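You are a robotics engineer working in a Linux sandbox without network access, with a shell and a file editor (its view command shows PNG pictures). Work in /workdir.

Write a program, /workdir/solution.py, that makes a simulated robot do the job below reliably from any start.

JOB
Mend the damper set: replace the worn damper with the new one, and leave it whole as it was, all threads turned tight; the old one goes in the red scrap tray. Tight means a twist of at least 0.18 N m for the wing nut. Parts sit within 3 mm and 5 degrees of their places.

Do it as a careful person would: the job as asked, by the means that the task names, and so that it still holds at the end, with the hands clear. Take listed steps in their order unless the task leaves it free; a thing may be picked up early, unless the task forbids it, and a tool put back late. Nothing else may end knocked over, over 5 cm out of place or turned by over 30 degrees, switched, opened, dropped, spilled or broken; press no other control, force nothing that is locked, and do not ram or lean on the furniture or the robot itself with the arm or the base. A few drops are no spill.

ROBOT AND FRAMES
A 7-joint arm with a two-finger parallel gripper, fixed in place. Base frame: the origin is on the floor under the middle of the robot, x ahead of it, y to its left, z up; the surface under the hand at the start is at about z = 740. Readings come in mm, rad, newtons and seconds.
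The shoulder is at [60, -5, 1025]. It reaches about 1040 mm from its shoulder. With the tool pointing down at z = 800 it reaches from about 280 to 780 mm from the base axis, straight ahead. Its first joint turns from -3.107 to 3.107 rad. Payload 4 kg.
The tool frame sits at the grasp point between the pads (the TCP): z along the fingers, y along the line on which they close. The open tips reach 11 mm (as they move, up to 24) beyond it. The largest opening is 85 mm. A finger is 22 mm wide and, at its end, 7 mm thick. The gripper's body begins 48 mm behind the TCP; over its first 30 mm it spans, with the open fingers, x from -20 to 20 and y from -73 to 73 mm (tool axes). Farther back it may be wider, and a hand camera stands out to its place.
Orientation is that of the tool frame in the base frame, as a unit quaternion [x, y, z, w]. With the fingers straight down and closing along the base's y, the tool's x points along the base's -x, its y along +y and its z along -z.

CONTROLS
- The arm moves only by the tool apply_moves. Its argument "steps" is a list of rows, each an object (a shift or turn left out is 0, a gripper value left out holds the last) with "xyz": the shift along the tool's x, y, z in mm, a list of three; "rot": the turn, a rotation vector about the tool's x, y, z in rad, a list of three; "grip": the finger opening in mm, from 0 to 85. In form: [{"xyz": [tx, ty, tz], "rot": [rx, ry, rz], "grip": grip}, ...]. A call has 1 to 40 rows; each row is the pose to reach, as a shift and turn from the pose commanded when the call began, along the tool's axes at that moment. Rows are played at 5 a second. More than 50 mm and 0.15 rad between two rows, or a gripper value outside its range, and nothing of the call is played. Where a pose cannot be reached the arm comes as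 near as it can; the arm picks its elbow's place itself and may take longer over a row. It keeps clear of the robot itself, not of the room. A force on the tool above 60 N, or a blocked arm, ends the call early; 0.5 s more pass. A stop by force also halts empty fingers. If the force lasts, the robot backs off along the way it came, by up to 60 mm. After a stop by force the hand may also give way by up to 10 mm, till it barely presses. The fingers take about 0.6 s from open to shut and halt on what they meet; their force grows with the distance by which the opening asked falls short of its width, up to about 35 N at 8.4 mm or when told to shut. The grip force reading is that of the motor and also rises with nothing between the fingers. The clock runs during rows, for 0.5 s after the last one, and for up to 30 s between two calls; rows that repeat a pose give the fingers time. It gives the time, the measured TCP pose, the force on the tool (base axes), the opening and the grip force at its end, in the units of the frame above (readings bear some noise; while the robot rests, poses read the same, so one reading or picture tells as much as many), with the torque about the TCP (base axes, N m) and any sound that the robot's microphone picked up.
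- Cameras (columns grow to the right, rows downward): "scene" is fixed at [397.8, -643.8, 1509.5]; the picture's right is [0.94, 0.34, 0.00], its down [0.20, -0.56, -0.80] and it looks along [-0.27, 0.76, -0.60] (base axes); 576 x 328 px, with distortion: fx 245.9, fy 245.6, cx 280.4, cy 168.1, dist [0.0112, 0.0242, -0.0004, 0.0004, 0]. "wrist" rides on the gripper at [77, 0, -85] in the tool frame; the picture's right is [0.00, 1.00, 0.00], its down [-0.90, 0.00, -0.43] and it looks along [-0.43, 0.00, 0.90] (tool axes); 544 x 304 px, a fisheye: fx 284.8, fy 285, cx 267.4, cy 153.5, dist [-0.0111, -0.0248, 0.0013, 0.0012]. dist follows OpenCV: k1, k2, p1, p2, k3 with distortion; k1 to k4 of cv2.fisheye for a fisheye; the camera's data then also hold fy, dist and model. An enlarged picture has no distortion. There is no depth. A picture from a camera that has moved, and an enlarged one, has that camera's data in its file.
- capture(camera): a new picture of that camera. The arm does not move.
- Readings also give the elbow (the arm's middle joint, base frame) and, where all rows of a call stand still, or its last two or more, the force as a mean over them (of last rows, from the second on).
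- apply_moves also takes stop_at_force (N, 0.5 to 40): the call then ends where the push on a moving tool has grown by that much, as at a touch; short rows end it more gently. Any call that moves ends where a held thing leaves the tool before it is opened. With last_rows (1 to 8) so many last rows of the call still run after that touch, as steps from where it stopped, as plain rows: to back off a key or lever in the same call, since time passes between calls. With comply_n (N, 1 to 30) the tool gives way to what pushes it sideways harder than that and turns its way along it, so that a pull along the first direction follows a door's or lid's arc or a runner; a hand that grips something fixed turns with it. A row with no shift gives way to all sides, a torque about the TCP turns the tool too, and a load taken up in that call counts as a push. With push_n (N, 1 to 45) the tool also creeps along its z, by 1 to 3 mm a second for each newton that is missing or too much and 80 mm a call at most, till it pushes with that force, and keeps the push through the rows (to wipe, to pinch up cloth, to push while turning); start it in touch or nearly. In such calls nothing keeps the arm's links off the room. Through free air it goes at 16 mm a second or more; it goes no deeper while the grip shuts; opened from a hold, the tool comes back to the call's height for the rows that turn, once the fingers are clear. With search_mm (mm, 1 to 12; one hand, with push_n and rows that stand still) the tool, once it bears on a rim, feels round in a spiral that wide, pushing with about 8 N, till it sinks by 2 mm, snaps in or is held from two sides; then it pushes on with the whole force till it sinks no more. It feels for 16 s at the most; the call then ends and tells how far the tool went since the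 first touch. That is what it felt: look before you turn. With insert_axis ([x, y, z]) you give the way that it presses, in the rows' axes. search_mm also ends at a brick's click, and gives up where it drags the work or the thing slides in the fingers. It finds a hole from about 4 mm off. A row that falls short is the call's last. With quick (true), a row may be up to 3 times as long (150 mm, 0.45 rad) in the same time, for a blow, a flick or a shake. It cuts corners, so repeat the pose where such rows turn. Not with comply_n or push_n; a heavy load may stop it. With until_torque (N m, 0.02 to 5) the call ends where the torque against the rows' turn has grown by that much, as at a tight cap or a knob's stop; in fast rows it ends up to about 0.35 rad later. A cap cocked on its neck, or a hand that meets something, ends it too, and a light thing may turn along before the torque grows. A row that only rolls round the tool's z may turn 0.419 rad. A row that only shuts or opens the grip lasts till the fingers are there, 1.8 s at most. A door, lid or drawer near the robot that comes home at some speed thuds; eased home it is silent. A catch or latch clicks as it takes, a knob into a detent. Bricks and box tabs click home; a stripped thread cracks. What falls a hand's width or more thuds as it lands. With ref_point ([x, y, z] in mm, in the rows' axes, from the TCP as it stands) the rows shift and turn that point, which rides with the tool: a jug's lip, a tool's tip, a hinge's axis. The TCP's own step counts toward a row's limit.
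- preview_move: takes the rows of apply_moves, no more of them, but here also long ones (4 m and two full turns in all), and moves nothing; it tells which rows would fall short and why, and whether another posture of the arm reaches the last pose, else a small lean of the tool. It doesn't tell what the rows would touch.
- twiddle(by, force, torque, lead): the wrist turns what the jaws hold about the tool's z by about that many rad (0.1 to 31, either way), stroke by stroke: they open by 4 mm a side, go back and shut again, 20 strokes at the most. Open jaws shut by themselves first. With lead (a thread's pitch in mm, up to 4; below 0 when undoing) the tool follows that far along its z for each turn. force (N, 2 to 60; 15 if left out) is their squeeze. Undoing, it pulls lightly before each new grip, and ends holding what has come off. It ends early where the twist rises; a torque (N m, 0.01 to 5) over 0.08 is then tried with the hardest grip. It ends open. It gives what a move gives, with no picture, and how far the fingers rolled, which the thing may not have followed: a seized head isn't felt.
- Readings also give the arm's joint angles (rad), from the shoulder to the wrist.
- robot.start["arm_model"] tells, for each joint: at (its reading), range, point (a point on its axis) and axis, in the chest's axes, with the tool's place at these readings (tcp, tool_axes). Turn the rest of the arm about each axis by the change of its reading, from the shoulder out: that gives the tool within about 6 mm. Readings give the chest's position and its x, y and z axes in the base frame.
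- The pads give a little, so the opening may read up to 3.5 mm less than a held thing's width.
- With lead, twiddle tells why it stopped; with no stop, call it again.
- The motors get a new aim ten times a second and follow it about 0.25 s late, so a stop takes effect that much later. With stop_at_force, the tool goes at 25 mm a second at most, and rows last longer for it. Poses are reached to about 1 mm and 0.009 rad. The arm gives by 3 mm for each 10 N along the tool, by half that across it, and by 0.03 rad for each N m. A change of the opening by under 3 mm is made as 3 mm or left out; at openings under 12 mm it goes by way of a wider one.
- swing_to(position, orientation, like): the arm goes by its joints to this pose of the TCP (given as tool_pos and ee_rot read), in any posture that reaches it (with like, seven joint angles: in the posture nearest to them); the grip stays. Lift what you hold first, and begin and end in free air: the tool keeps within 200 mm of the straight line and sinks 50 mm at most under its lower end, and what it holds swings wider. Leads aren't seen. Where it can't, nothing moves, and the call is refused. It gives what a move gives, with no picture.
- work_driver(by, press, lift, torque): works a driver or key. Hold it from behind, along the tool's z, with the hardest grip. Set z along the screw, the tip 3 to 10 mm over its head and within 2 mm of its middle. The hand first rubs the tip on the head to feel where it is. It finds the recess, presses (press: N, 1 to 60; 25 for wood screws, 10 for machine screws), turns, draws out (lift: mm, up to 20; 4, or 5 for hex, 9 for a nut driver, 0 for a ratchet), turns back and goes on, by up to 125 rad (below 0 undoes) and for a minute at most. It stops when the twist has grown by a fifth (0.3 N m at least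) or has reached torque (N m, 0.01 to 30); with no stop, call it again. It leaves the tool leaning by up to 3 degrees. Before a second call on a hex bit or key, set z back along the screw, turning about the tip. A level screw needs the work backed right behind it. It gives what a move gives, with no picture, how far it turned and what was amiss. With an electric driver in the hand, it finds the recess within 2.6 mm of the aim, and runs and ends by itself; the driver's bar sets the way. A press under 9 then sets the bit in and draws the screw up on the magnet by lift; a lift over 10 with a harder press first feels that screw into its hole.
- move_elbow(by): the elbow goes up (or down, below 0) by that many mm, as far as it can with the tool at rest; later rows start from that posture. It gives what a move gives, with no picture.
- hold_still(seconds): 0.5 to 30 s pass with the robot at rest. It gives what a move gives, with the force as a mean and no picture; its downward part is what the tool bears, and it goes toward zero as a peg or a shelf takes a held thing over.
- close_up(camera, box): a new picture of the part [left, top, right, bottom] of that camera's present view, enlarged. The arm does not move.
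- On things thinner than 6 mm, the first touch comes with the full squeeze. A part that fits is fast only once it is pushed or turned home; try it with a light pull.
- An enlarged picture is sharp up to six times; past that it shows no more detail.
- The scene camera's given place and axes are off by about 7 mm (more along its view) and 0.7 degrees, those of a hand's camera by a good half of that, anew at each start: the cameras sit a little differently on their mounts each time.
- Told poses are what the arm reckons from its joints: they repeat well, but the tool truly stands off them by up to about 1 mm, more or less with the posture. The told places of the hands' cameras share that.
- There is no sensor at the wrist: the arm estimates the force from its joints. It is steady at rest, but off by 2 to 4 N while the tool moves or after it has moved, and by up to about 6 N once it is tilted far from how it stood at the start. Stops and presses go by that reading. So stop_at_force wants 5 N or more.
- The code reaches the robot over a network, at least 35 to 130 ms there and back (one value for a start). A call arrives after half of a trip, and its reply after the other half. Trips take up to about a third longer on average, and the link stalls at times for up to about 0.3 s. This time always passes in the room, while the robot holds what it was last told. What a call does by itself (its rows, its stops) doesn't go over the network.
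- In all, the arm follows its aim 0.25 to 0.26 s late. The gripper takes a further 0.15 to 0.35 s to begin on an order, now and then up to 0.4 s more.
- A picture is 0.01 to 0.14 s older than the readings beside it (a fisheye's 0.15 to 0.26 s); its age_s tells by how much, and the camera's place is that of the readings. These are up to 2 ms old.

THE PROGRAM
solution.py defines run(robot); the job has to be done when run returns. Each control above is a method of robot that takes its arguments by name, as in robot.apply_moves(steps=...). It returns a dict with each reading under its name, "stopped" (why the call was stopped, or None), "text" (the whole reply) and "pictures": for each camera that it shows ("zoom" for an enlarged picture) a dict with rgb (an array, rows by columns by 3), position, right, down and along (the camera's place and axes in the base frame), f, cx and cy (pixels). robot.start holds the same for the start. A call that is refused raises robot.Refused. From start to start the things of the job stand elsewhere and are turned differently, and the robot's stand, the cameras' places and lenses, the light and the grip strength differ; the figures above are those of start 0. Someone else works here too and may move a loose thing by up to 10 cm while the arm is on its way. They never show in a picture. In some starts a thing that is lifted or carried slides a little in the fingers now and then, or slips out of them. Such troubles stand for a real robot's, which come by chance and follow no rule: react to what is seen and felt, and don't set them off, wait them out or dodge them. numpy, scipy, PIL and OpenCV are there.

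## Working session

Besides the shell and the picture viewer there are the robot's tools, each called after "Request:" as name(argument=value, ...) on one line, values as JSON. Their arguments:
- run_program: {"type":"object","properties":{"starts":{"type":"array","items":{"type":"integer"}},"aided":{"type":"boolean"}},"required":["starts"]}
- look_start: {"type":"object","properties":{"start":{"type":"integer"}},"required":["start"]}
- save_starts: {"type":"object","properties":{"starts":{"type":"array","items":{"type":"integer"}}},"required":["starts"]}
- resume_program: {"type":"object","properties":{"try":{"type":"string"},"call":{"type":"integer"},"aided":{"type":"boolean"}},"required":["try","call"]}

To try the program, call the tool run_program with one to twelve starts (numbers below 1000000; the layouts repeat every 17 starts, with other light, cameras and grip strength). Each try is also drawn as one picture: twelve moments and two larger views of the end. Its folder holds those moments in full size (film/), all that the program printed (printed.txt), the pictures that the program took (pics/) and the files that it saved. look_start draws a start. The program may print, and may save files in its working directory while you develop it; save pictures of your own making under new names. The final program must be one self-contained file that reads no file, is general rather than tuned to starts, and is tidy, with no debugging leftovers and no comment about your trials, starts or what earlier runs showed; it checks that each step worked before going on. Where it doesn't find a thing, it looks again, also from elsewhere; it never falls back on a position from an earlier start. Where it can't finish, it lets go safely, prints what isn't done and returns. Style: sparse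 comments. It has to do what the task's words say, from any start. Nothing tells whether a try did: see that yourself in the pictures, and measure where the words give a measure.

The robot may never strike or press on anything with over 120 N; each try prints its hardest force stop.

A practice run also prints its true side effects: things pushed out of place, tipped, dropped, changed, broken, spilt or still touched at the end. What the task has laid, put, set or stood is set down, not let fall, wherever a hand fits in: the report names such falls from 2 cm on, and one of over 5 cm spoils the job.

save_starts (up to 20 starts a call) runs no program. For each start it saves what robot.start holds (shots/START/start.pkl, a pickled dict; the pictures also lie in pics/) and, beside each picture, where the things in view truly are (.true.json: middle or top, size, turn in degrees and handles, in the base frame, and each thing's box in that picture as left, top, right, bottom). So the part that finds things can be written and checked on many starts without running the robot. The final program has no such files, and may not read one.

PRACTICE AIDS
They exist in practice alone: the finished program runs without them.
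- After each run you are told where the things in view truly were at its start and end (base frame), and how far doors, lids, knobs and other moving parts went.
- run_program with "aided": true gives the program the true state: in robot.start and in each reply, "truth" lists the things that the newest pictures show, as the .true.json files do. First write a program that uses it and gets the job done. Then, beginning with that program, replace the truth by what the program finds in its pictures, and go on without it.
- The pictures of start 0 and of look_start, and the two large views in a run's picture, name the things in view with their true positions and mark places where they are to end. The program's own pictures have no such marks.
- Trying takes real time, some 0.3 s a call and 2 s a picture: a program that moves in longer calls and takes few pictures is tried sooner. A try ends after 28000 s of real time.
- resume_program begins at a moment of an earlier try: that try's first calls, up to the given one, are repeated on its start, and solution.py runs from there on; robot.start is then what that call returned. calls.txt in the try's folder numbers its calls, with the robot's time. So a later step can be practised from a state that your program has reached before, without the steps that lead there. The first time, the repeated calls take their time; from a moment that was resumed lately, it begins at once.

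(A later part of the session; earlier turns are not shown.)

```bash
cd /workdir && ls && wc -l src/*.py dev/*.py && cat dev/sum.sh dev/show.sh && cat src/a_head.py src/b_shape.py src/c_vision.py
```

```text
build.sh
dev
pics
runs
shots
solution.py
src
start0
summ.py
    90 src/a_head.py
    97 src/b_shape.py
   200 src/c_vision.py
   142 src/d_models.py
   109 src/e_find.py
   258 src/f_arm.py
   284 src/g_bench.py
   144 src/h_damper.py
   336 src/i_job.py
   120 dev/base.py
   125 dev/dbg.py
    20 dev/e1.py
    45 dev/e2.py
     9 dev/e3.py
    16 dev/e4.py
     6 dev/ed.py
   231 dev/f_arm_old.py
    36 dev/lib.py
    17 dev/m2.py
    32 dev/m3.py
    81 dev/measure.py
    10 dev/mont.py
    30 dev/room.py
    13 dev/t1.py
    21 dev/t2.py
    34 dev/t3.py
     4 dev/tri.py
  2510 total
#!/bin/sh
# usage: sum.sh NNN : troubles and tightening per run
for d in /workdir/runs/$1_start*; do echo "== $(basename $d) $(tail -1 $d/log.txt | cut -c1-40)"; grep 'TROUBLE\|SOUND\|left the' $d/log.txt | sed 's/; the commanded.*//; s/stopped in //' | cut -c1-150 | head -${2:-8};  grep -A1 'spin -0.16' $d/log.txt | grep -o 'T \[[^]]*\]\|opened.*' | awk '{printf "%s ",$NF}'; grep 'TRUE slot new' $d/log.txt | tail -1 | cut -d' ' -f8-; done
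#!/bin/sh
# usage: show.sh run [from-call] : condensed log
awk -v f=${2:-0} '{n=substr($1,2)+0; if(n>=f) print}' /workdir/runs/$1/log.txt | grep -v ' scan\| spin\| shut\|STOP play<line<lower' | sed 's/ F \[[^]]*\] T \[[^]]*\]//; s/<attempt//; s/<run//; s/  */ /g' | cut -c1-${3:-200}
"""Replaces the worn damper of the damper set.

Lengths are in mm, angles in rad. A pose is a pair (position, rotation matrix).
"""
from copy import copy
from functools import cached_property, lru_cache

import cv2
import numpy as np
from scipy.optimize import least_squares
from scipy.spatial.transform import Rotation

PI = np.pi
EX, EY, EZ = np.eye(3)
TABLE = 740.0


class Trouble(Exception):
    """A step that cannot be finished."""


def vec(*v):
    return np.array(v, float)


def norm(v):
    return np.linalg.norm(v, axis=-1)


def unit(v):
    return v / np.maximum(norm(v), 1e-9)[..., None]


def turn(w):
    return cv2.Rodrigues(np.asarray(w, float))[0]


def rotvec(R):
    return Rotation.from_matrix(R).as_rotvec()


def wrap(a, period=2 * PI):
    return (a + period / 2) % period - period / 2


def ramp(x, lo, hi):
    return np.clip((x - lo) / (hi - lo), 0, 1)


def heading(v):
    return float(np.arctan2(v[1], v[0]))


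def put(pose, points):
    return points @ pose[1].T + pose[0]


def chain(a, b):
    return put(a, b[0]), a[1] @ b[1]


def inverse(pose):
    return -pose[0] @ pose[1], pose[1].T


def nudge(pose, x):
    return pose[0] + x[:3], turn(x[3:6]) @ pose[1]


def raised(pose, dz):
    return pose[0] + dz * EZ, pose[1]


def level(x, y, yaw=0.0, height=0.0):
    return vec(x, y, TABLE + height), turn(yaw * EZ)


def cheapest(options):
    return min(options, key=lambda option: option[0], default=(np.inf, None))


def lattice(*axes):
    return np.stack(np.meshgrid(*axes, indexing="ij"), -1).reshape(-1, len(axes)).astype(float)


def pointing(yaw, tilt=0.0):
    """Tool axes with the camera on the side `yaw`; a tilt swings the fingers that way and lifts the camera."""
    return turn(yaw * EZ) @ turn(-tilt * EY) @ np.diag([1.0, -1.0, -1.0])


# ---------------------------------------------------------------- shapes

class Shape:
    """A union of convex prisms, with samples along the edges that show in pictures."""

    def __init__(self, step=2.0):
        self.step = step
        self.solids = []
        self.rows = []

    def _edge(self, points, tangent, n1, n2, radius=0.0, outline=False):
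        for p, t in zip(points, np.broadcast_to(tangent, points.shape)):
            self.rows.append(np.r_[p, t, n1, n2, radius, outline])

    def _spread(self, a, b):
        n = max(1, int(norm(b - a) / self.step + 0.37))
        return a + np.outer((np.arange(n) + 0.5) / n, b - a)

    def prism(self, polygon, lo, hi, axes=np.eye(3), origin=0.0, edges=True, rounded=()):
        """A counter-clockwise polygon in the first two axes, drawn out along the third."""
        polygon = np.array(polygon, float)
        low, high = (np.c_[polygon, np.full(len(polygon), w)] @ axes + origin for w in (lo, hi))
        side = unit(np.roll(polygon, -1, 0) - polygon)
        out = np.c_[side[:, 1], -side[:, 0], 0 * side[:, 0]] @ axes
        normals = np.vstack([out, -axes[2], axes[2]])
        offsets = (normals * np.vstack([low, low[0], high[0]])).sum(1)
        self.solids.append((normals, offsets, np.vstack([low, high])))
        for i in range(len(polygon) if edges else 0):
            j = (i + 1) % len(polygon)
            for ring, cap in ((low, -axes[2]), (high, axes[2])):
                self._edge(self._spread(ring[i], ring[j]), unit(ring[j] - ring[i]), out[i], cap)
            self._edge(self._spread(low[i], high[i]), axes[2], out[i - 1], out[i], outline=i in rounded)

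    def box(self, x, y, z, edges=True):
        self.prism([(x[0], y[0]), (x[1], y[0]), (x[1], y[1]), (x[0], y[1])], *z, edges=edges)

    def rod(self, a, b, radius, edges=True):
        a, b = vec(*a), vec(*b)
        w = unit(b - a)
        u = unit(np.cross(w, np.eye(3)[np.argmin(abs(w))]))
        angles = np.arange(10) * PI / 5
        circle = radius * np.c_[np.cos(angles), np.sin(angles)]
        self.prism(circle, 0, norm(b - a), np.array([u, np.cross(w, u), w]), a, edges=False)
        for r in (radius, -radius) if edges else ():
            self._edge(self._spread(a, b), w, 0 * w, 0 * w, r)

    def ring(self, centre, radius, facing=1, wall=0):
        """A level circle; wall is +1 for the rim of a rod, -1 for the rim of a hole."""
        for a in np.linspace(0, 2 * PI, max(16, int(2 * PI * radius / self.step + 0.37)), endpoint=False):
            out = vec(np.cos(a), np.sin(a), 0)
            self._edge((centre + radius * out)[None], np.cross(EZ, out), facing * EZ, out if wall > 0 else facing * EZ)

    def mark(self, a, b):
        """A short edge that shows from every side."""
        for point in (a, (a + b) / 2, b):
            self._edge(point[None], unit(b - a), 0 * a, 0 * a, 1e-3)

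    def add(self, other, pose, edges=True):
        p, R = pose
        for normals, offsets, corners in other.solids:
            self.solids.append((normals @ R.T, offsets + normals @ R.T @ p, put(pose, corners)))
        for row in other.rows if edges else ():
            self.rows.append(np.r_[put(pose, row[:3]), (row[3:12].reshape(3, 3) @ R.T).ravel(), row[12:]])
        return self

    def done(self):
        rows = np.array(self.rows).reshape(-1, 14)
        self.points, self.tangents, self.n1, self.n2 = (rows[:, i:i + 3] for i in (0, 3, 6, 9))
        self.radii, self.outline = rows[:, 12], rows[:, 13] > 0
        self.corners = np.vstack([solid[2] for solid in self.solids])
        return self

    def samples(self, eye, which=slice(None)):
        points = self.points[which]
        return points + self.radii[which, None] * unit(np.cross(self.tangents[which], points - eye))

    def facing(self, eye):
        view = unit(eye - self.points)
        a, b = (view * self.n1).sum(1), (view * self.n2).sum(1)
        crease = np.where(self.outline, a * b < 0, np.maximum(a, b) > 0.06)
        return np.where(self.radii != 0, abs((view * self.tangents).sum(1)) < 0.97, crease)

    def hides(self, eye, points, grow=-0.12):
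        hidden = np.zeros(len(points), bool)
        rays = points - eye
        for normals, offsets, _ in self.solids:
            rate = rays @ normals.T
            t = (offsets + grow - normals @ eye) / np.where(abs(rate) < 1e-9, 1e-9, rate)
            inward = rate <= -1e-9
            hidden |= np.where(inward, t, 0).max(1) < np.where(inward, 1, t).min(1).clip(None, 1)
        return hidden

    def gap(self, points):
        """A lower bound on each point's distance from the shape; negative inside."""
        return np.min([(points @ normals.T - offsets).max(1) for normals, offsets, _ in self.solids], 0)


# ---------------------------------------------------------------- pictures

CAMERA_AXES = np.array([[0, 1, 0], [-0.9026, 0, -0.4305], [-0.4305, 0, 0.9026]]).T
CAMERA_AXES = Rotation.from_matrix(CAMERA_AXES).as_matrix()
CAMERA_PLACE = vec(77, 0, -84)
MOUNT_SPREAD = vec(4, 4, 4, 0.008, 0.008, 0.008, 0.003)


class Shot:
    """A picture with its camera. A hand camera's mount is corrected by the shared array `mount`."""

    def __init__(self, picture, tool_pos=None, opening=85.0, mount=None, table=None):
        self.rgb = picture["rgb"]
        self.size = vec(*self.rgb.shape[1::-1])
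        self.focal = vec(picture["f"], picture.get("fy", picture["f"]))
        self.centre = vec(picture["cx"], picture["cy"])
        self.lens, self.dist = picture.get("model"), picture.get("dist")
        axes = Rotation.from_matrix(np.array([picture[k] for k in ("right", "down", "along")]).T).as_matrix()
        self.fixed = vec(*picture["position"]), axes
        self.tool = None if tool_pos is None else (vec(*tool_pos), axes @ CAMERA_AXES.T)
        self.opening = round(opening)
        self.mount = np.zeros(7) if mount is None else mount
        self.table = self.table_colour() if table is None else table

    @cached_property
    def tone(self):
        return cv2.GaussianBlur(np.sqrt(self.rgb.astype(np.float32) + 6) * 16, (0, 0), 0.8)

    @cached_property
    def logs(self):
        r, g, b = cv2.split(np.log(cv2.GaussianBlur(self.rgb.astype(np.float32), (0, 0), 0.7) + 8))
        return np.dstack([r - g, b - g, (r + g + b) / 3])

    def table_colour(self):
        points = lattice(np.arange(-900, 900, 15), np.arange(-900, 900, 15), [TABLE])
        seen = lookup(self.logs, self.project(points[self.sees(points)]))
        return np.median(seen[seen[:, 0] < np.percentile(seen[:, 0], 10) + 0.05], 0)

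    @cached_property
    def paint(self):
        """How well each pixel suits each colour, judged against the green of the table."""
        red, blue, light = cv2.split(self.logs - self.table)
        glare = ramp(np.float32(self.rgb.min(2)), 225, 245)
        grey = ramp(red, 0.09, 0.16) * ramp(red, 0.34, 0.28) * ramp(blue, -0.06, -0.01)
        return dict(green=ramp(red, 0.15, 0.08), other=ramp(red, 0.08, 0.15), grey=np.maximum(grey, glare),
                    white=np.maximum(grey * ramp(blue, 0.2, 0.14) * ramp(light, -0.15, 0.15), glare),
                    gold=ramp(red, 0.15, 0.25) * ramp(blue, -0.16, -0.3), red=ramp(red, 0.6, 0.8),
                    brown=ramp(red, 0.3, 0.37) * ramp(red, 0.75, 0.6) * ramp(blue, -0.22, -0.14) * ramp(light, 0.55, 0.35))

    @cached_property
    def green(self):
        return cv2.erode(cv2.medianBlur(np.float32(self.paint["green"] > 0.5), 3), np.ones((3, 3)))

    @cached_property
    def lit(self):
        return np.float32(self.logs[..., 2] > np.median(self.logs[self.green > 0, 2]) - 0.25)

    def camera(self, mount=None, tool=None):
        if self.tool is None:
            return self.fixed
        mount = self.mount if mount is None else mount
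        return chain(tool or self.tool, nudge((CAMERA_PLACE, CAMERA_AXES), mount))

    @property
    def eye(self):
        return self.camera()[0]

    def project(self, points, mount=None, tool=None):
        eye, axes = self.camera(mount, tool)
        local = (points - eye) @ axes
        flat = local[..., :2] / np.maximum(local[..., 2:], 1e-3)
        if self.lens:
            r = np.maximum(norm(flat), 1e-9)[..., None]
            k = self.dist
            if self.lens == "fisheye":
                a = np.arctan(r)
                flat = flat * a / r * (1 + a ** 2 * (k[0] + a ** 2 * (k[1] + a ** 2 * (k[2] + a ** 2 * k[3]))))
            else:
                flat = flat * (1 + k[0] * r ** 2 + k[1] * r ** 4)
        return self.centre + flat * self.focal * (1 + (self.mount if mount is None else mount)[6])

    def from_tool(self):
        """The same picture, with the tool's frame as its world."""
        shot = copy(self)
        shot.tool = np.zeros(3), np.eye(3)
        return shot

    def colour(self, name, points):
        return lookup(self.paint[name], self.project(points)) * self.sees(points)

    def inside(self, uv, margin=2):
        return ((uv > margin) & (uv < self.size - 1 - margin)).all(-1)

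    def sees(self, points, margin=2):
        """Which points are in the picture and not behind the fingers."""
        flat = points.reshape(-1, 3)
        seen = self.inside(self.project(flat), margin)
        if self.tool is not None:
            back = inverse(self.tool)
            seen[seen] = ~fingers(self.opening).hides(put(back, self.eye), put(back, flat[seen]), 1.0)
        return seen.reshape(points.shape[:-1])


def lookup(image, uv):
    flat = uv.reshape(-1, 2).astype(np.float32)
    count = len(flat)
    grid = np.resize(flat, (count // 1024 + 1, 1024, 2)) if count else np.zeros((1, 1024, 2), np.float32)
    values = cv2.remap(image, grid, None, cv2.INTER_LINEAR, borderMode=cv2.BORDER_REPLICATE)
    return values.reshape((-1,) + image.shape[2:])[:count].reshape(uv.shape[:-1] + image.shape[2:])


def visible_edges(shot, shape, pose, others=()):
    eye = put(inverse(pose), shot.eye)
    which = np.flatnonzero(shape.facing(eye))
    which = which[shot.sees(put(pose, shape.samples(eye, which)), 4)]
    local = shape.samples(eye, which)
    hidden = shape.hides(eye, local)
    for other, other_pose in others:
        back = inverse(other_pose)
        hidden |= other.hides(put(back, shot.eye), put(back, put(pose, local)), 0.5)
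    return which[~hidden], local[~hidden]


def match_edges(shot, shape, pose, reach, others=()):
    """Finds each visible edge sample in the picture, within about `reach` mm of where it should be."""
    which, local = visible_edges(shot, shape, pose, others)
    points = put(pose, local)
    uv = shot.project(points)
    along = unit(shot.project(points + 0.1 * shape.tangents[which] @ pose[1].T) - uv)
    across = along[:, ::-1] * [1, -1]
    scale = shot.focal[0] / norm(points - shot.eye)
    sigma = np.maximum(reach * scale / 2, 0.9)
    span = int(2.5 * sigma.max(initial=1)) + 3
    steps = np.arange(-span, span + 1)
    line = uv[:, None] + steps[:, None] * across[:, None]
    smear = np.clip(0.25 * scale, 0.7, 2.0)[:, None, None] * along[:, None]
    profile = np.mean([lookup(shot.tone, line + k * smear) for k in range(-2, 3)], 0)
    slope = norm(np.gradient(profile, axis=1))
    middle = slope[:, 1:-1]
    peak = (middle >= slope[:, :-2]) & (middle > slope[:, 2:]) & (middle > 2.5)
    merit = peak * np.minimum(middle, 20) * np.exp(-0.5 * (steps[1:-1] / sigma[:, None]) ** 2)
    best, rows = merit.argmax(1), np.arange(len(uv))
    a, b, c = (slope[rows, best + k] for k in range(3))
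    shift = steps[best + 1] + 0.5 * (a - c) / np.minimum(a - 2 * b + c, -1e-6)
    found = (merit[rows, best] > 0) & (abs(shift) < 2.5 * sigma)
    return dict(which=which[found], local=local[found], uv=(uv + shift[:, None] * across)[found],
                across=across[found], weight=np.minimum(b / 10, 1)[found], sigma=sigma[found],
                scale=scale[found], shift=shift[found], tried=len(uv))


def agreement(matches):
    """The share of edge samples that have an edge right where they should."""
    close = sum((abs(m["shift"]) < np.maximum(0.25 * m["scale"], 0.8)).sum() for m in matches)
    return close / max(sum(m["tried"] for m in matches), 20)


def fit(shots, shape, pose, spread, reaches, others=(), calibrate=False, play=0.25):
    """Aligns a shape with the edges in the shots and returns its pose and their agreement.

    spread is how far the pose may be off (3 shifts, 3 turns); play is the arm's error from shot to shot.
    """
    mount = shots[0].mount
    wobble = np.tile(vec(1, 1, 1, 0.002, 0.002, 0.002) * (play if len(shots) > 1 else 1e-4), len(shots))
    prior = np.r_[spread, MOUNT_SPREAD if calibrate else np.full(7, 1e-6), wobble]
    x = np.zeros(len(prior))
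    x[6:13] = mount
    aim = np.zeros(len(prior))
    aim[6:13] = 0 if calibrate else mount
    tools = [shot.tool for shot in shots]

    def residual(i, m, y):
        tool = tools[i] and nudge(tools[i], y[13 + 6 * i:])
        uv = shots[i].project(put(nudge(pose, y), m["local"]), y[6:13], tool)
        return ((uv - m["uv"]) * m["across"]).sum(1)

    def match(reach):
        for i, shot in enumerate(shots):
            shot.tool = tools[i] and nudge(tools[i], x[13 + 6 * i:])
        return [match_edges(shot, shape, nudge(pose, x), reach, others) for shot in shots]

    for reach in reaches:
        matches = match(reach)
        for _ in range(3):
            H, g = np.diag(prior ** -2.0), (x - aim) / prior ** 2
            for i, m in enumerate(matches):
                free = np.r_[0:13 if calibrate else 6, 13 + 6 * i:19 + 6 * i]
                r = residual(i, m, x)
                J = np.array([residual(i, m, x + 1e-5 * (np.arange(len(x)) == k)) - r for k in free]).T / 1e-5
                w = m["weight"] / (1 + (r / (0.6 * m["sigma"])) ** 2) / (1.5 * m["sigma"]) ** 2
                H[np.ix_(free, free)] += J.T @ (w[:, None] * J)
                g[free] += J.T @ (w * r)
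            x -= np.linalg.solve(H, g)
        if calibrate:
            mount[:] = x[6:13]
    score = agreement(match(0.3))
    for shot, tool in zip(shots, tools):
        shot.tool = tool
    return nudge(pose, x), score
```

```bash
cd /workdir && cat src/d_models.py src/e_find.py src/f_arm.py
```

```text
# ---------------------------------------------------------------- the parts
# The set's frame lies on the table under the rail's middle, with y along the rail.
# A damper's frame lies between the ends of its head, z up, with the wire on its -y side.

SIDE_VIEW, END_VIEW = np.array([EX, EZ, -EY]), np.array([EY, EZ, EX])
SLOTS = [(vec(0, -68.6 + 29 * i, 84.6), np.eye(3)) for i in range(6)]
WIRE_TIP = vec(0, -13.5, -57.3)
GUIDE_TOP, STRING_TOP, RAIL_SEAT, RAIL_TOP, STUD_TOP, STUD_Y = 57.5, 74.3, 100.0, 116.0, 122.0, 108.0
TRAY_FLOOR, THREAD_PITCH = 4.0, 1.0


def damper_shape(step):
    shape = Shape(step)
    outline = [(-27, -3.3), (27, -3.3), (27, 3.2), (19.7, 8.6), (7.9, 11), (-7.9, 11), (-19.7, 8.6), (-27, 3.2)]
    shape.prism(outline, -5.9, 5.9, SIDE_VIEW, rounded=(3, 4, 5, 6))
    for x in ((7.8, 26.9), (-26.9, -7.8)):
        shape.prism([(-5.9, -3.3), (-5.9, -5.2), (-0.9, -16.5), (0.9, -16.5), (5.9, -5.2), (5.9, -3.3)], *x, END_VIEW)
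    shape.rod((0, -5.9, 3.9), (0, -11.5, 3.9), 1.1)
    shape.rod((0, -11.5, 3.9), (0, -13.5, 1.9), 1.1, False)
    shape.rod((0, -13.5, 1.9), WIRE_TIP, 1.1)
    shape.mark(WIRE_TIP - 0.4 * EX, WIRE_TIP + 0.4 * EX)
    return shape.done()


def nut_shape():
    shape = Shape(0.8)
    shape.rod((0, 0, 0), (0, 0, 9), 7)
    for z, facing in ((9, 1), (0, -1)):
        shape.ring(z * EZ, 7, facing, wall=1)
        shape.ring(z * EZ, 3.13, facing)
    for s in (1, -1):
        shape.prism([(7, 0), (16, 8.9), (15.6, 17.9), (9.1, 17.9), (5.2, 9)], -1.57, 1.57, SIDE_VIEW * [[s], [1], [s]])
    return shape.done()


def rail_shape():
    shape = Shape(2.5)
    shape.box((-8.9, 8.9), (-120.9, 120.9), (4.1, 16))
    shape.box((-8, 8), (-89.5, 89.5), (0, 4.1), False)
    shape.step = 0.7
    for y in (STUD_Y, -STUD_Y):
        shape.ring(vec(0, y, 16), 3.4)
        shape.ring(vec(0, y, 4.1), 3.4, -1)
    return shape.done()


def frame_shape(fine=True):
    shape = Shape(4.0)
    shape.box((-103, 103), (-135, 135), (0, 12.3))
    shape.box((-11, 11), (-99.5, 99.5), (44.5, GUIDE_TOP), fine)
    for s in (1, -1):
        shape.box(sorted((s * 78.8, s * 100)), (-104, 104), (12.3, 67.8))
        shape.rod((0, s * STUD_Y, 12.3), (0, s * STUD_Y, 104), 6.9)
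        shape.rod((0, s * STUD_Y, 104), (0, s * STUD_Y, STUD_TOP - 2), 2.85, fine)
        shape.rod((0, s * STUD_Y, STUD_TOP - 2), (0, s * STUD_Y, STUD_TOP), 1.95, False)
        if fine:
            shape.ring(vec(0, s * STUD_Y, 104), 6.9, wall=1)
            shape.ring(vec(0, s * STUD_Y, STUD_TOP), 1.95, wall=1)
    for (_, y, _), _ in SLOTS if fine else ():
        shape.ring(vec(0, y + WIRE_TIP[1], GUIDE_TOP), 5.15)
        for side in (y - 4.5, y + 4.5):
            shape.rod((-91, side, 72.9), (91, side, 72.9), 1.4)
            for x in (-94.3, 94.3):
                shape.rod((x, side, 67.8), (x, side, 79), 2.6)
                shape.ring(vec(x, side, 79), 2.6, wall=1)
    return shape


@lru_cache(None)
def set_shape(slots, rail, fine=True):
    shape, damper = frame_shape(fine), damper_shape(4.0)
    for i in slots:
        shape.add(damper, SLOTS[i], fine)
    if rail:
        shape.add(RAIL, (RAIL_SEAT * EZ, np.eye(3)))
    return shape.done()


def stud_shape():
    shape = Shape(0.4)
    shape.rod((0, 0, RAIL_TOP - STUD_TOP), (0, 0, -2), 2.85)
    shape.rod((0, 0, -2), (0, 0, 0), 1.95, False)
    shape.ring(0 * EZ, 1.95, wall=1)
    return shape.done()


@lru_cache(None)
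def bulk_shape(rail):
    """Bounds of the whole set, for keeping the hand off it."""
    shape = Shape()
    for x, y, z in ((103, 135, 12.3), (100, 104, 68), (97, 85, 79), (27, 85, 96), (7, 115, 104), (3, 111, STUD_TOP)):
        shape.box((-x, x), (-y, y), (0, z), False)
    if rail:
        shape.box((-16, 16), (-124, 124), (RAIL_SEAT, 134), False)
    return shape.done()


def tray_shape():
    shape = Shape()
    shape.box((-65, 65), (-75, 75), (0, TRAY_FLOOR), False)
    for s in (1, -1):
        shape.box(sorted((s * 58, s * 67)), (-77, 77), (0, 26), False)
        shape.box((-67, 67), sorted((s * 68, s * 77)), (0, 26), False)
    return shape.done()


def tip_reach(opening):
    return np.interp(opening, [0, 14, 30, 44, 54, 70, 85], [24, 24, 23.2, 21.6, 19.8, 16, 11])


@lru_cache(None)
def fingers(opening):
    """Generous bounds of what the fingers hide from the hand camera."""
    shape, tip, h = Shape(), tip_reach(opening), opening / 2
    for s in (1, -1):
        shape.box((-11, 11), sorted((s * (h + 0.3), s * (h + 8))), (tip - 38, tip), False)
        shape.box((-8, 8), sorted((s * (h + 7), s * (h + 17))), (tip - 38, tip - 3), False)
        shape.box((-19, 19), sorted((s * max(h - 30, 0), s * (h + 42))), (-70, tip - 40), False)
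    return shape.done()


@lru_cache(None)
def hand_points(opening):
    """Points on the outside of the hand and its camera, in the tool's frame."""
    tip, h = tip_reach(opening), opening / 2
    knuckle = max(65, h + 32)
    side = np.vstack([lattice(np.linspace(-11, 11, 12), [h + 0.5], [tip]),
                      lattice([-11, 0, 11], [h + 0.5, h + 7.5], tip - vec(0, 3, 6, 12, 20, 29, 38)),
                      lattice([-8, 0, 8], [h + 16], tip - vec(11, 20, 29)),
                      lattice([-14, 0, 14], [h + 8, h + 19, h + 30], tip - vec(38, 52)),
                      lattice([-20, -7, 7, 20], np.linspace(0, knuckle, 7), [-48]),
                      lattice([-20, -7, 7, 20], [knuckle], [-60, -72, -84]),
                      lattice([-58, -47], [0, 12, 24], [-80, -100, -120]),
                      lattice([80], [0, 22, 45], [-130, -155]),
                      [(x, y, z) for x, z in ((67, -91), (78, -86), (88, -81), (93, -92), (98, -104)) for y in (0, 7, 14)],
                      [(43 * np.cos(a), 43 * np.sin(a), z) for a in np.linspace(0, PI, 10) for z in (-85, -105, -130, -170)]])
    return np.vstack([side, side * [1, -1, 1]])


DAMPER, NUT, RAIL, STUD, TRAY = damper_shape(1.2), nut_shape(), rail_shape(), stud_shape(), tray_shape()


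# ---------------------------------------------------------------- finding things

def within(x, y, x0=-1.0, y0=-1.0):
    return lambda u, v: (u < x) & (v < y) & (u > x0) & (v > y0)


def border(x, y, width):
    return lambda u, v: (u < x + width) & (v < y + width) & ((u > x) | (v > y))


# How a thing looks from above: its height, its size, the cell for the search, and (colour, weight, region).
SET_LOOK = 60, 180, 6, [("gold", 0.4, within(102, 104, 77)), ("gold", -0.4, within(25, 100)), ("other", 0.3, within(90, 115)),
                        ("green", 0.3, border(112, 140, 24)), ("gold", -0.5, border(125, 150, 24)),
                        ("red", -0.5, within(90, 115))]
TRAY_LOOK = 18, 115, 4, [("red", 1, within(62, 72)), ("red", -1, border(67, 77, 10))]
FELT_LOOK = 15, 38, 1.5, [("white", 1, within(25, 4, 9)), ("white", -0.7, within(5.5, 4)), ("white", -1, border(29, 11, 6)),
                          ("other", -0.3, border(29, 24, 6))]
RAIL_LOOK = 14, 140, 3, [("brown", 1, within(118, 7)), ("brown", -1, border(125, 15, 8))]
NUT_LOOK = 8, 30, 1.0, [("grey", 0.6, within(6, 6)), ("grey", 0.4, within(15, 1.5)), ("grey", -1, border(19, 12, 7)),
                        ("other", -0.3, border(19, 12, 7))]


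def scan(shot, look, centre, half, count=1):
    """The places round a centre that best show a look, as (score, pose); half a turn is not told apart."""
    height, size, cell, pattern = look
    span, near = np.arange(-half - size, half + size, cell), np.arange(-int(size / cell), int(size / cell) + 1) * cell
    points = lattice(centre[0] + span, centre[1] + span, [TABLE + height]).reshape(len(span), -1, 3)
    uv, seen = shot.project(points), shot.sees(points)
    layers = {name: np.float32(lookup(shot.paint[name], uv) * seen) for name, _, _ in pattern}
    yaws = np.linspace(0, PI, int(1.5 * size / cell), endpoint=False)
    best, turned = np.full(seen.shape, -1.0), np.zeros(seen.shape)
    for yaw in yaws:
        u, v = abs(lattice(near, near) @ turn(yaw * EZ)[:2, :2]).T.reshape(2, len(near), -1)
        kernels = dict.fromkeys(layers, 0)
        for name, weight, region in pattern:
            kernels[name] += weight * region(u, v) / region(u, v).sum()
        score = sum(cv2.filter2D(layers[name], -1, kernels[name], borderType=cv2.BORDER_CONSTANT) for name in layers)
        turned[score > best] = yaw
        best = np.maximum(best, score)
    best[norm(points[..., :2] - centre[:2]) > half] = -1
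    places = []
    for _ in range(count):
        i = np.unravel_index(best.argmax(), best.shape)
        places.append((best[i], level(*points[i][:2], turned[i], height)))
        best[norm(points - points[i]) < 0.6 * size] = -1
    return places


def resting(shape, R, place):
    """The pose in which a shape, turned by R, lies on the table at a place."""
    return vec(*place[:2], TABLE - (shape.corners @ R[2]).min()), R


def lying(pitch, roll=0.0, yaw=0.0):
    """A damper's axes: at pitch 0 the wire lies under the head, at PI it lies on top."""
    return turn(yaw * EZ) @ turn((PI / 2 + pitch) * EX) @ turn(roll * EZ)


def on_ray(shot, point, z):
    return point + (shot.eye - point) * (z - point[2]) / (shot.eye[2] - point[2])


def damper_guesses(shot, felts):
    for flip in (0, PI):
        for pitch, roll in ((0, 0), (0, 0.38), (0, -0.38), (0.73, 0), (PI / 2, 0), (PI, 0)):
            R = turn(flip * EZ) @ felts[1] @ lying(pitch, roll)
            middle = put(resting(DAMPER, R, felts[0]), -10.5 * EZ)
            yield on_ray(shot, felts[0], middle[2] + 3) - 3 * EZ + 10.5 * R[:, 2], R


def best_fit(shots, shape, guesses, spread, reach, others=()):
    """Fits each guess roughly, the best few finely, and returns the best pose with its agreement."""
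    rough = [fit(shots, shape, guess, spread, (reach, 0.6 * reach, 0.35 * reach), others) for guess in guesses]
    rough.sort(key=lambda result: -result[1])
    fine = [fit(shots, shape, pose, spread, (0.4 * reach, 1.2, 0.8, 0.5), others) for pose, _ in rough[:3]]
    return max(fine, key=lambda result: result[1])


def place_camera(shots, shape, pose, spread):
    """Fits the shape in each shot alone, then finds the camera's mount and the pose that agree with all."""
    guesses = [pose] + [(pose[0] + shift, pose[1]) for shift in lattice([-8, 8], [-8, 8], [0])]
    found = [best_fit([shot], shape, guesses, (8, 8, 8, 0.015, 0.015, 0.02), 10) for shot in shots]
    corners, prior = lattice([-100, 100], [-110, 110], [10, 100]), np.r_[spread, MOUNT_SPREAD]
    seen = [(shot, shot.project(put(alone, corners)), ramp(score, 0.3, 0.5)) for shot, (alone, score) in zip(shots, found)]

    def residual(x):
        points, mount = put(nudge(pose, x * prior), corners), (x * prior)[6:]
        return np.concatenate([x] + [weight * (shot.project(points, mount) - uv).ravel() for shot, uv, weight in seen])

    x = least_squares(residual, np.zeros(len(prior)), loss="soft_l1").x * prior
    shots[0].mount[:] = x[6:]
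    return nudge(pose, x)


def square(centre, half):
    return centre + lattice([-half, half], [-half, half], [0])


def bare(shots, points, shaded=False):
    """Which points lie over bare table. Dark green may be a glossy wall, so there the space above must be empty too."""
    columns = (points * [1, 1, 0])[:, None] + np.outer(TABLE + np.arange(0, 91, 7), EZ)
    free = np.zeros(len(points), bool)
    for shot in shots:
        uv = shot.project(columns)
        green = (lookup(shot.green, uv) > 0.8) & shot.inside(uv)
        free |= green[:, 0] & ((lookup(shot.lit, uv[:, 0]) > 0.8) | green.all(1) | shaded)
    return free


# ---------------------------------------------------------------- the arm

class Kinematics:
    """The arm as two links with a ball wrist and the elbow up."""

    def __init__(self, start):
        model = start["arm_model"]
        chest = vec(*start["chest position"]), np.array(start["chest axes"], float).T
        points = put(chest, np.array(model["point"]))
        self.shoulder = vec(*points[0][:2], points[1][2])
        self.upper, self.fore = norm(points[3] - points[1]), norm(points[5] - points[3])
        self.hand = norm(put(chest, vec(*model["tcp"])) - points[5])
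        self.reach = self.upper + self.fore - 4.5
        self.limits = np.array(model["range"])[:, 1]
        self.axes = list(zip(points, np.array(model["axis"]) @ chest[1].T, model["at"]))
        self.tool = chain(chest, (vec(*model["tcp"]), np.array(model["tool_axes"], float).T))

    def forward(self, joints):
        pose = self.tool
        for (point, axis, at), q in zip(self.axes[::-1], joints[::-1]):
            R = turn(axis * (q - at))
            pose = chain((point - R @ point, R), pose)
        return pose

    def wrist(self, pose):
        return pose[0] - self.hand * pose[1][:, 2]

    def stretch(self, pose):
        return norm(self.wrist(pose) - self.shoulder)

    def bearing(self, pose):
        return heading(pose[0] - self.shoulder)

    def twist(self, pose):
        """The hand's turn from where its camera faces away from the shoulder."""
        return wrap(heading(pose[1][:, 1]) + PI / 2 - self.bearing(pose))

    def posture(self, pose):
        way, a, b = self.wrist(pose) - self.shoulder, self.upper, self.fore
        d = np.clip(norm(way), a - b + 1, a + b - 1)
        lean = np.arctan2(norm(way[:2]), way[2]) - np.arccos((a * a + d * d - b * b) / (2 * a * d))
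        bend = np.arccos((d * d - a * a - b * b) / (2 * a * b))
        M = (turn(heading(way) * EZ) @ turn((lean + bend) * EY)).T @ pose[1]
        return vec(heading(way), lean, 0, bend, -heading(M[:, 2]), np.arccos(M[2, 2]), heading(M[2]))

    def ease(self, pose):
        """The least margin, about in rad, to a joint's end or a straight wrist; below 0 the pose will not do."""
        q = self.posture(pose)
        return min((self.limits - 0.08 - abs(q)).min(), q[5] - 0.2, 2.3 - abs(q[4]), (self.reach - self.stretch(pose)) / 100)


class Arm:
    def __init__(self, robot):
        self.robot = robot
        self.model = Kinematics(robot.start)
        self.mount, self.table = np.zeros(7), None
        self.held, self.load = None, np.zeros((0, 3))
        self.hills = []
        self.read(robot.start)
        self.aim = self.pose

    def read(self, reply):
        self.pose = vec(*reply["tool_pos"]), Rotation.from_quat(reply["ee_rot"]).as_matrix()
        self.joints = vec(*reply["joint angles"])
        self.opening = reply["opening"]
        self.force, self.torque = vec(*reply["ft_force"]), vec(*reply["wrist_torque"])
        self.stopped = reply["stopped"]

    @property
    def lag(self):
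        """How much higher the tool stands than it was told to."""
        return self.pose[0][2] - self.aim[0][2]

    def check_hold(self):
        if self.held and (self.opening < self.held - 4.5 or "left the" in (self.stopped or "")):
            self.held, self.load = None, self.load[:0]
            raise Trouble("a part slipped out of the fingers")

    def play(self, poses, **options):
        """Goes through the poses. Returns False where a force, a torque or the arm's reach ended the way."""
        for first in range(0, len(poses), 40):
            back, part = inverse(self.aim), poses[first:first + 40]
            rows = [chain(back, pose) for pose in part]
            self.read(self.robot.apply_moves(steps=[{"xyz": p.tolist(), "rot": rotvec(R).tolist()} for p, R in rows],
                                             **options))
            short = norm(self.pose[0] - part[-1][0]) > 8 or norm(rotvec(self.pose[1] @ part[-1][1].T)) > 0.06
            self.aim = self.pose if self.stopped or short else part[-1]
            self.check_hold()
            if self.stopped or short:
                return False
        return True

    def line(self, goal, step=20.0, **options):
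        (p, R), w = self.aim, rotvec(goal[1] @ self.aim[1].T)
        n = int(max(norm(goal[0] - p) / step, norm(w) / 0.12)) + 1
        return self.play([(p + (goal[0] - p) * k / n, turn(w * k / n) @ R) for k in range(1, n + 1)], **options)

    def rise(self, by, step=15.0, **options):
        return self.line(self.lifted(self.aim, self.aim[0][2] + by) if by > 0 else raised(self.aim, by), step, **options)

    def lower(self, goal, step=2.0):
        """Goes down to the goal or to a touch, and returns how much of the way is left."""
        for _ in range(4):
            if self.line(goal, step, stop_at_force=6) and self.lag < 1.5:
                return 0.0
            touch = self.aim = self.pose
            if touch[0][2] - goal[0][2] < 2:
                break
            self.rise(-2, 1.0)
            if self.lag > 1.2:
                self.line(touch)
                break
        return self.pose[0][2] - goal[0][2]

    def spin(self, angle, rise=0.0, step=0.4, **options):
        """Rolls the hand about its own axis; a positive angle is counter-clockwise from above."""
        n = min(int(abs(angle) / step) + 1, 40)
        rows = [{"xyz": [0, 0, -rise * k / n], "rot": [0, 0, -angle * k / n]} for k in range(1, n + 1)]
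        start, goal = self.aim, chain(self.aim, (-rise * EZ, turn(-angle * EZ)))
        self.read(self.robot.apply_moves(steps=rows, **options))
        turned = angle / 2 + wrap(heading(self.pose[1][:, 0]) - heading(start[1][:, 0]) - angle / 2)
        whole = not self.stopped and abs(turned - angle) < 0.1
        self.aim = goal if whole else chain(start, (-rise * turned / angle * EZ, turn(-turned * EZ)))
        self.check_hold()
        return angle if whole else turned

    def arc(self, start, goal):
        """Poses on a way round the shoulder that keeps the last joint within its range."""
        model = self.model
        ends = []
        for p, R in (start, goal):
            bearing, twist = model.bearing((p, R)), model.twist((p, R))
            lean = rotvec(turn(-(bearing + twist) * EZ) @ R @ pointing(0).T)
            ends.append(np.r_[bearing, twist, norm((p - model.shoulder)[:2]), p[2], lean])
        change = ends[1] - ends[0]
        length = norm(vec(change[0] * max(ends[0][2], ends[1][2]), change[2], change[3]))
        n = int(max(length / (25 if self.held else 35), (abs(change[0] + change[1]) + norm(change[4:])) / 0.135)) + 1
        poses = []
        for k in range(1, n):
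            bearing, twist, radius, z, *lean = ends[0] + change * k / n
            p = vec(*model.shoulder[:2], z) + radius * vec(np.cos(bearing), np.sin(bearing), 0)
            poses.append((p, turn((bearing + twist) * EZ) @ turn(lean) @ pointing(0)))
        return [start] + poses + [goal]

    def shortfall(self, pose, floor):
        """How far the hand and its load lie under the height that is safe for travel."""
        points = put(pose, np.vstack([hand_points(round(self.opening)), self.load]))
        safe = np.full(len(points), float(floor))
        for frame, half, height in self.hills:
            over = (abs(put(inverse(frame), points)[:, :2]) < half).all(1)
            safe[over] = np.maximum(safe[over], height)
        return (TABLE + safe - points[:, 2]).max()

    def lifted(self, pose, z):
        """The pose raised to z, as far as the arm reaches."""
        rise = min(z - pose[0][2], 600)
        while rise > 0 and self.model.stretch(raised(pose, rise)) > self.model.reach:
            rise -= 1
        return raised(pose, max(rise, 0))

    def go(self, goal, floor=105.0):
        """Moves through free air: straight up, across at a safe height, and straight down."""
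        way = self.arc(self.aim, goal)
        lacks = [self.shortfall(pose, floor) for pose in way]
        height = max((pose[0][2] + lack for pose, lack in zip(way, lacks) if lack > 0), default=0)
        way = [self.lifted(pose, height) for pose in way]
        if way[0][0][2] > self.aim[0][2] + 1 and not self.line(way[0]):
            raise Trouble("the way up is barred")
        self.raise_elbow()
        smooth = self.joints[5] > 0.1 and all(self.model.ease(pose) > -0.08 for pose in way[3:-1])
        if not (smooth and self.play(way[1:])):
            if smooth and self.stopped:
                raise Trouble("the hand met something on its way")
            self.swing(goal)
        self.raise_elbow()
        if self.joints[5] < 0:
            self.swing(goal)
        if norm(self.aim[0] - goal[0]) > 0.1 and not self.line(goal):
            raise Trouble("the way down is barred")
        self.settle(goal, 1.2, 1)

    def swing(self, goal):
        """Goes by the joints, in short hops, to a pose well over the goal."""
        for floor in (200, 260, 320):
            start, end = (self.lifted(pose, pose[0][2] + self.shortfall(pose, floor)) for pose in (self.aim, goal))
            self.line(start)
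            target = self.model.posture(end)
            hops = np.linspace(self.joints, target, int(abs(target - self.joints).max() / 0.7) + 2)[1:]
            if all(self.shortfall(self.model.forward(joints), 170) < 0 for joints in hops[:-1]):
                break
        for joints in hops:
            p, R = self.model.forward(joints)
            try:
                self.read(self.robot.swing_to(position=p.tolist(), like=joints.tolist(),
                                              orientation=Rotation.from_matrix(R).as_quat().tolist()))
            except self.robot.Refused as refusal:
                raise Trouble(f"the arm finds no way: {refusal}")
            self.aim = self.pose
            self.check_hold()
            if norm(self.pose[0] - p) > 10:
                raise Trouble("the hand met something on its way")
        self.line(end)

    def settle(self, goal, tolerance=0.3, tries=4):
        """Works off what the arm's friction leaves of the way to the goal."""
        for _ in range(tries):
            if max(norm(self.pose[0] - goal[0]), 100 * norm(rotvec(self.pose[1] @ goal[1].T))) < tolerance:
                break
            self.aim = self.pose
            self.line(goal)
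        self.aim = goal

    def raise_elbow(self):
        if abs(self.joints[2]) > 0.55:
            try:
                self.read(self.robot.move_elbow(by=300))
            except self.robot.Refused:
                return
            self.check_hold()

    def grip(self, opening):
        self.held, self.load = None, self.load[:0]
        self.read(self.robot.apply_moves(steps=[{"grip": float(opening)}]))
        return self.opening

    def rest(self):
        self.read(self.robot.hold_still(seconds=0.5))
        self.check_hold()

    def snap(self, points=None):
        """A picture from the hand: whole, or enlarged round the given points."""
        self.rest()
        if points is None:
            picture = self.lens = self.robot.capture(camera="wrist")["pictures"]["wrist"]
        else:
            whole = Shot(self.lens, self.pose[0], self.opening, self.mount, self.table)
            whole.tool = self.pose
            uv = np.clip(whole.project(points), 0, whole.size - 1)
            half = np.clip(np.ptp(uv, axis=0).max() / 2, 45, 150)
            middle = np.clip((uv.min(0) + uv.max(0)) / 2, half, whole.size - half)
            box = [int(v) for v in np.r_[middle - half, middle + half]]
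            picture = self.robot.close_up(camera="wrist", box=box)["pictures"]["zoom"]
        return Shot(picture, self.pose[0], self.opening, self.mount, self.table)

    def view(self, target, distance, yaw, tilt=0.0):
        """Points the hand camera at the target from about that side, as the arm's reach allows."""
        across = unit(np.cross(target - self.model.shoulder, EZ))
        for swerve in (0, 0.5, -0.5, 1, -1, 2, -2):
            for lean in (0, 0.2, -0.2, 0.4, -0.4):
                R = turn(lean * across) @ pointing(yaw + swerve, tilt)
                pose = target - R @ (CAMERA_PLACE + distance * CAMERA_AXES[:, 2]), R
                while self.shortfall(pose, 70) > 0:
                    pose = chain(pose, (-10 * CAMERA_AXES[:, 2], np.eye(3)))
                if self.model.ease(pose) > 0.1:
                    return self.go(pose, 70)
        raise Trouble("a place cannot be looked at")
```

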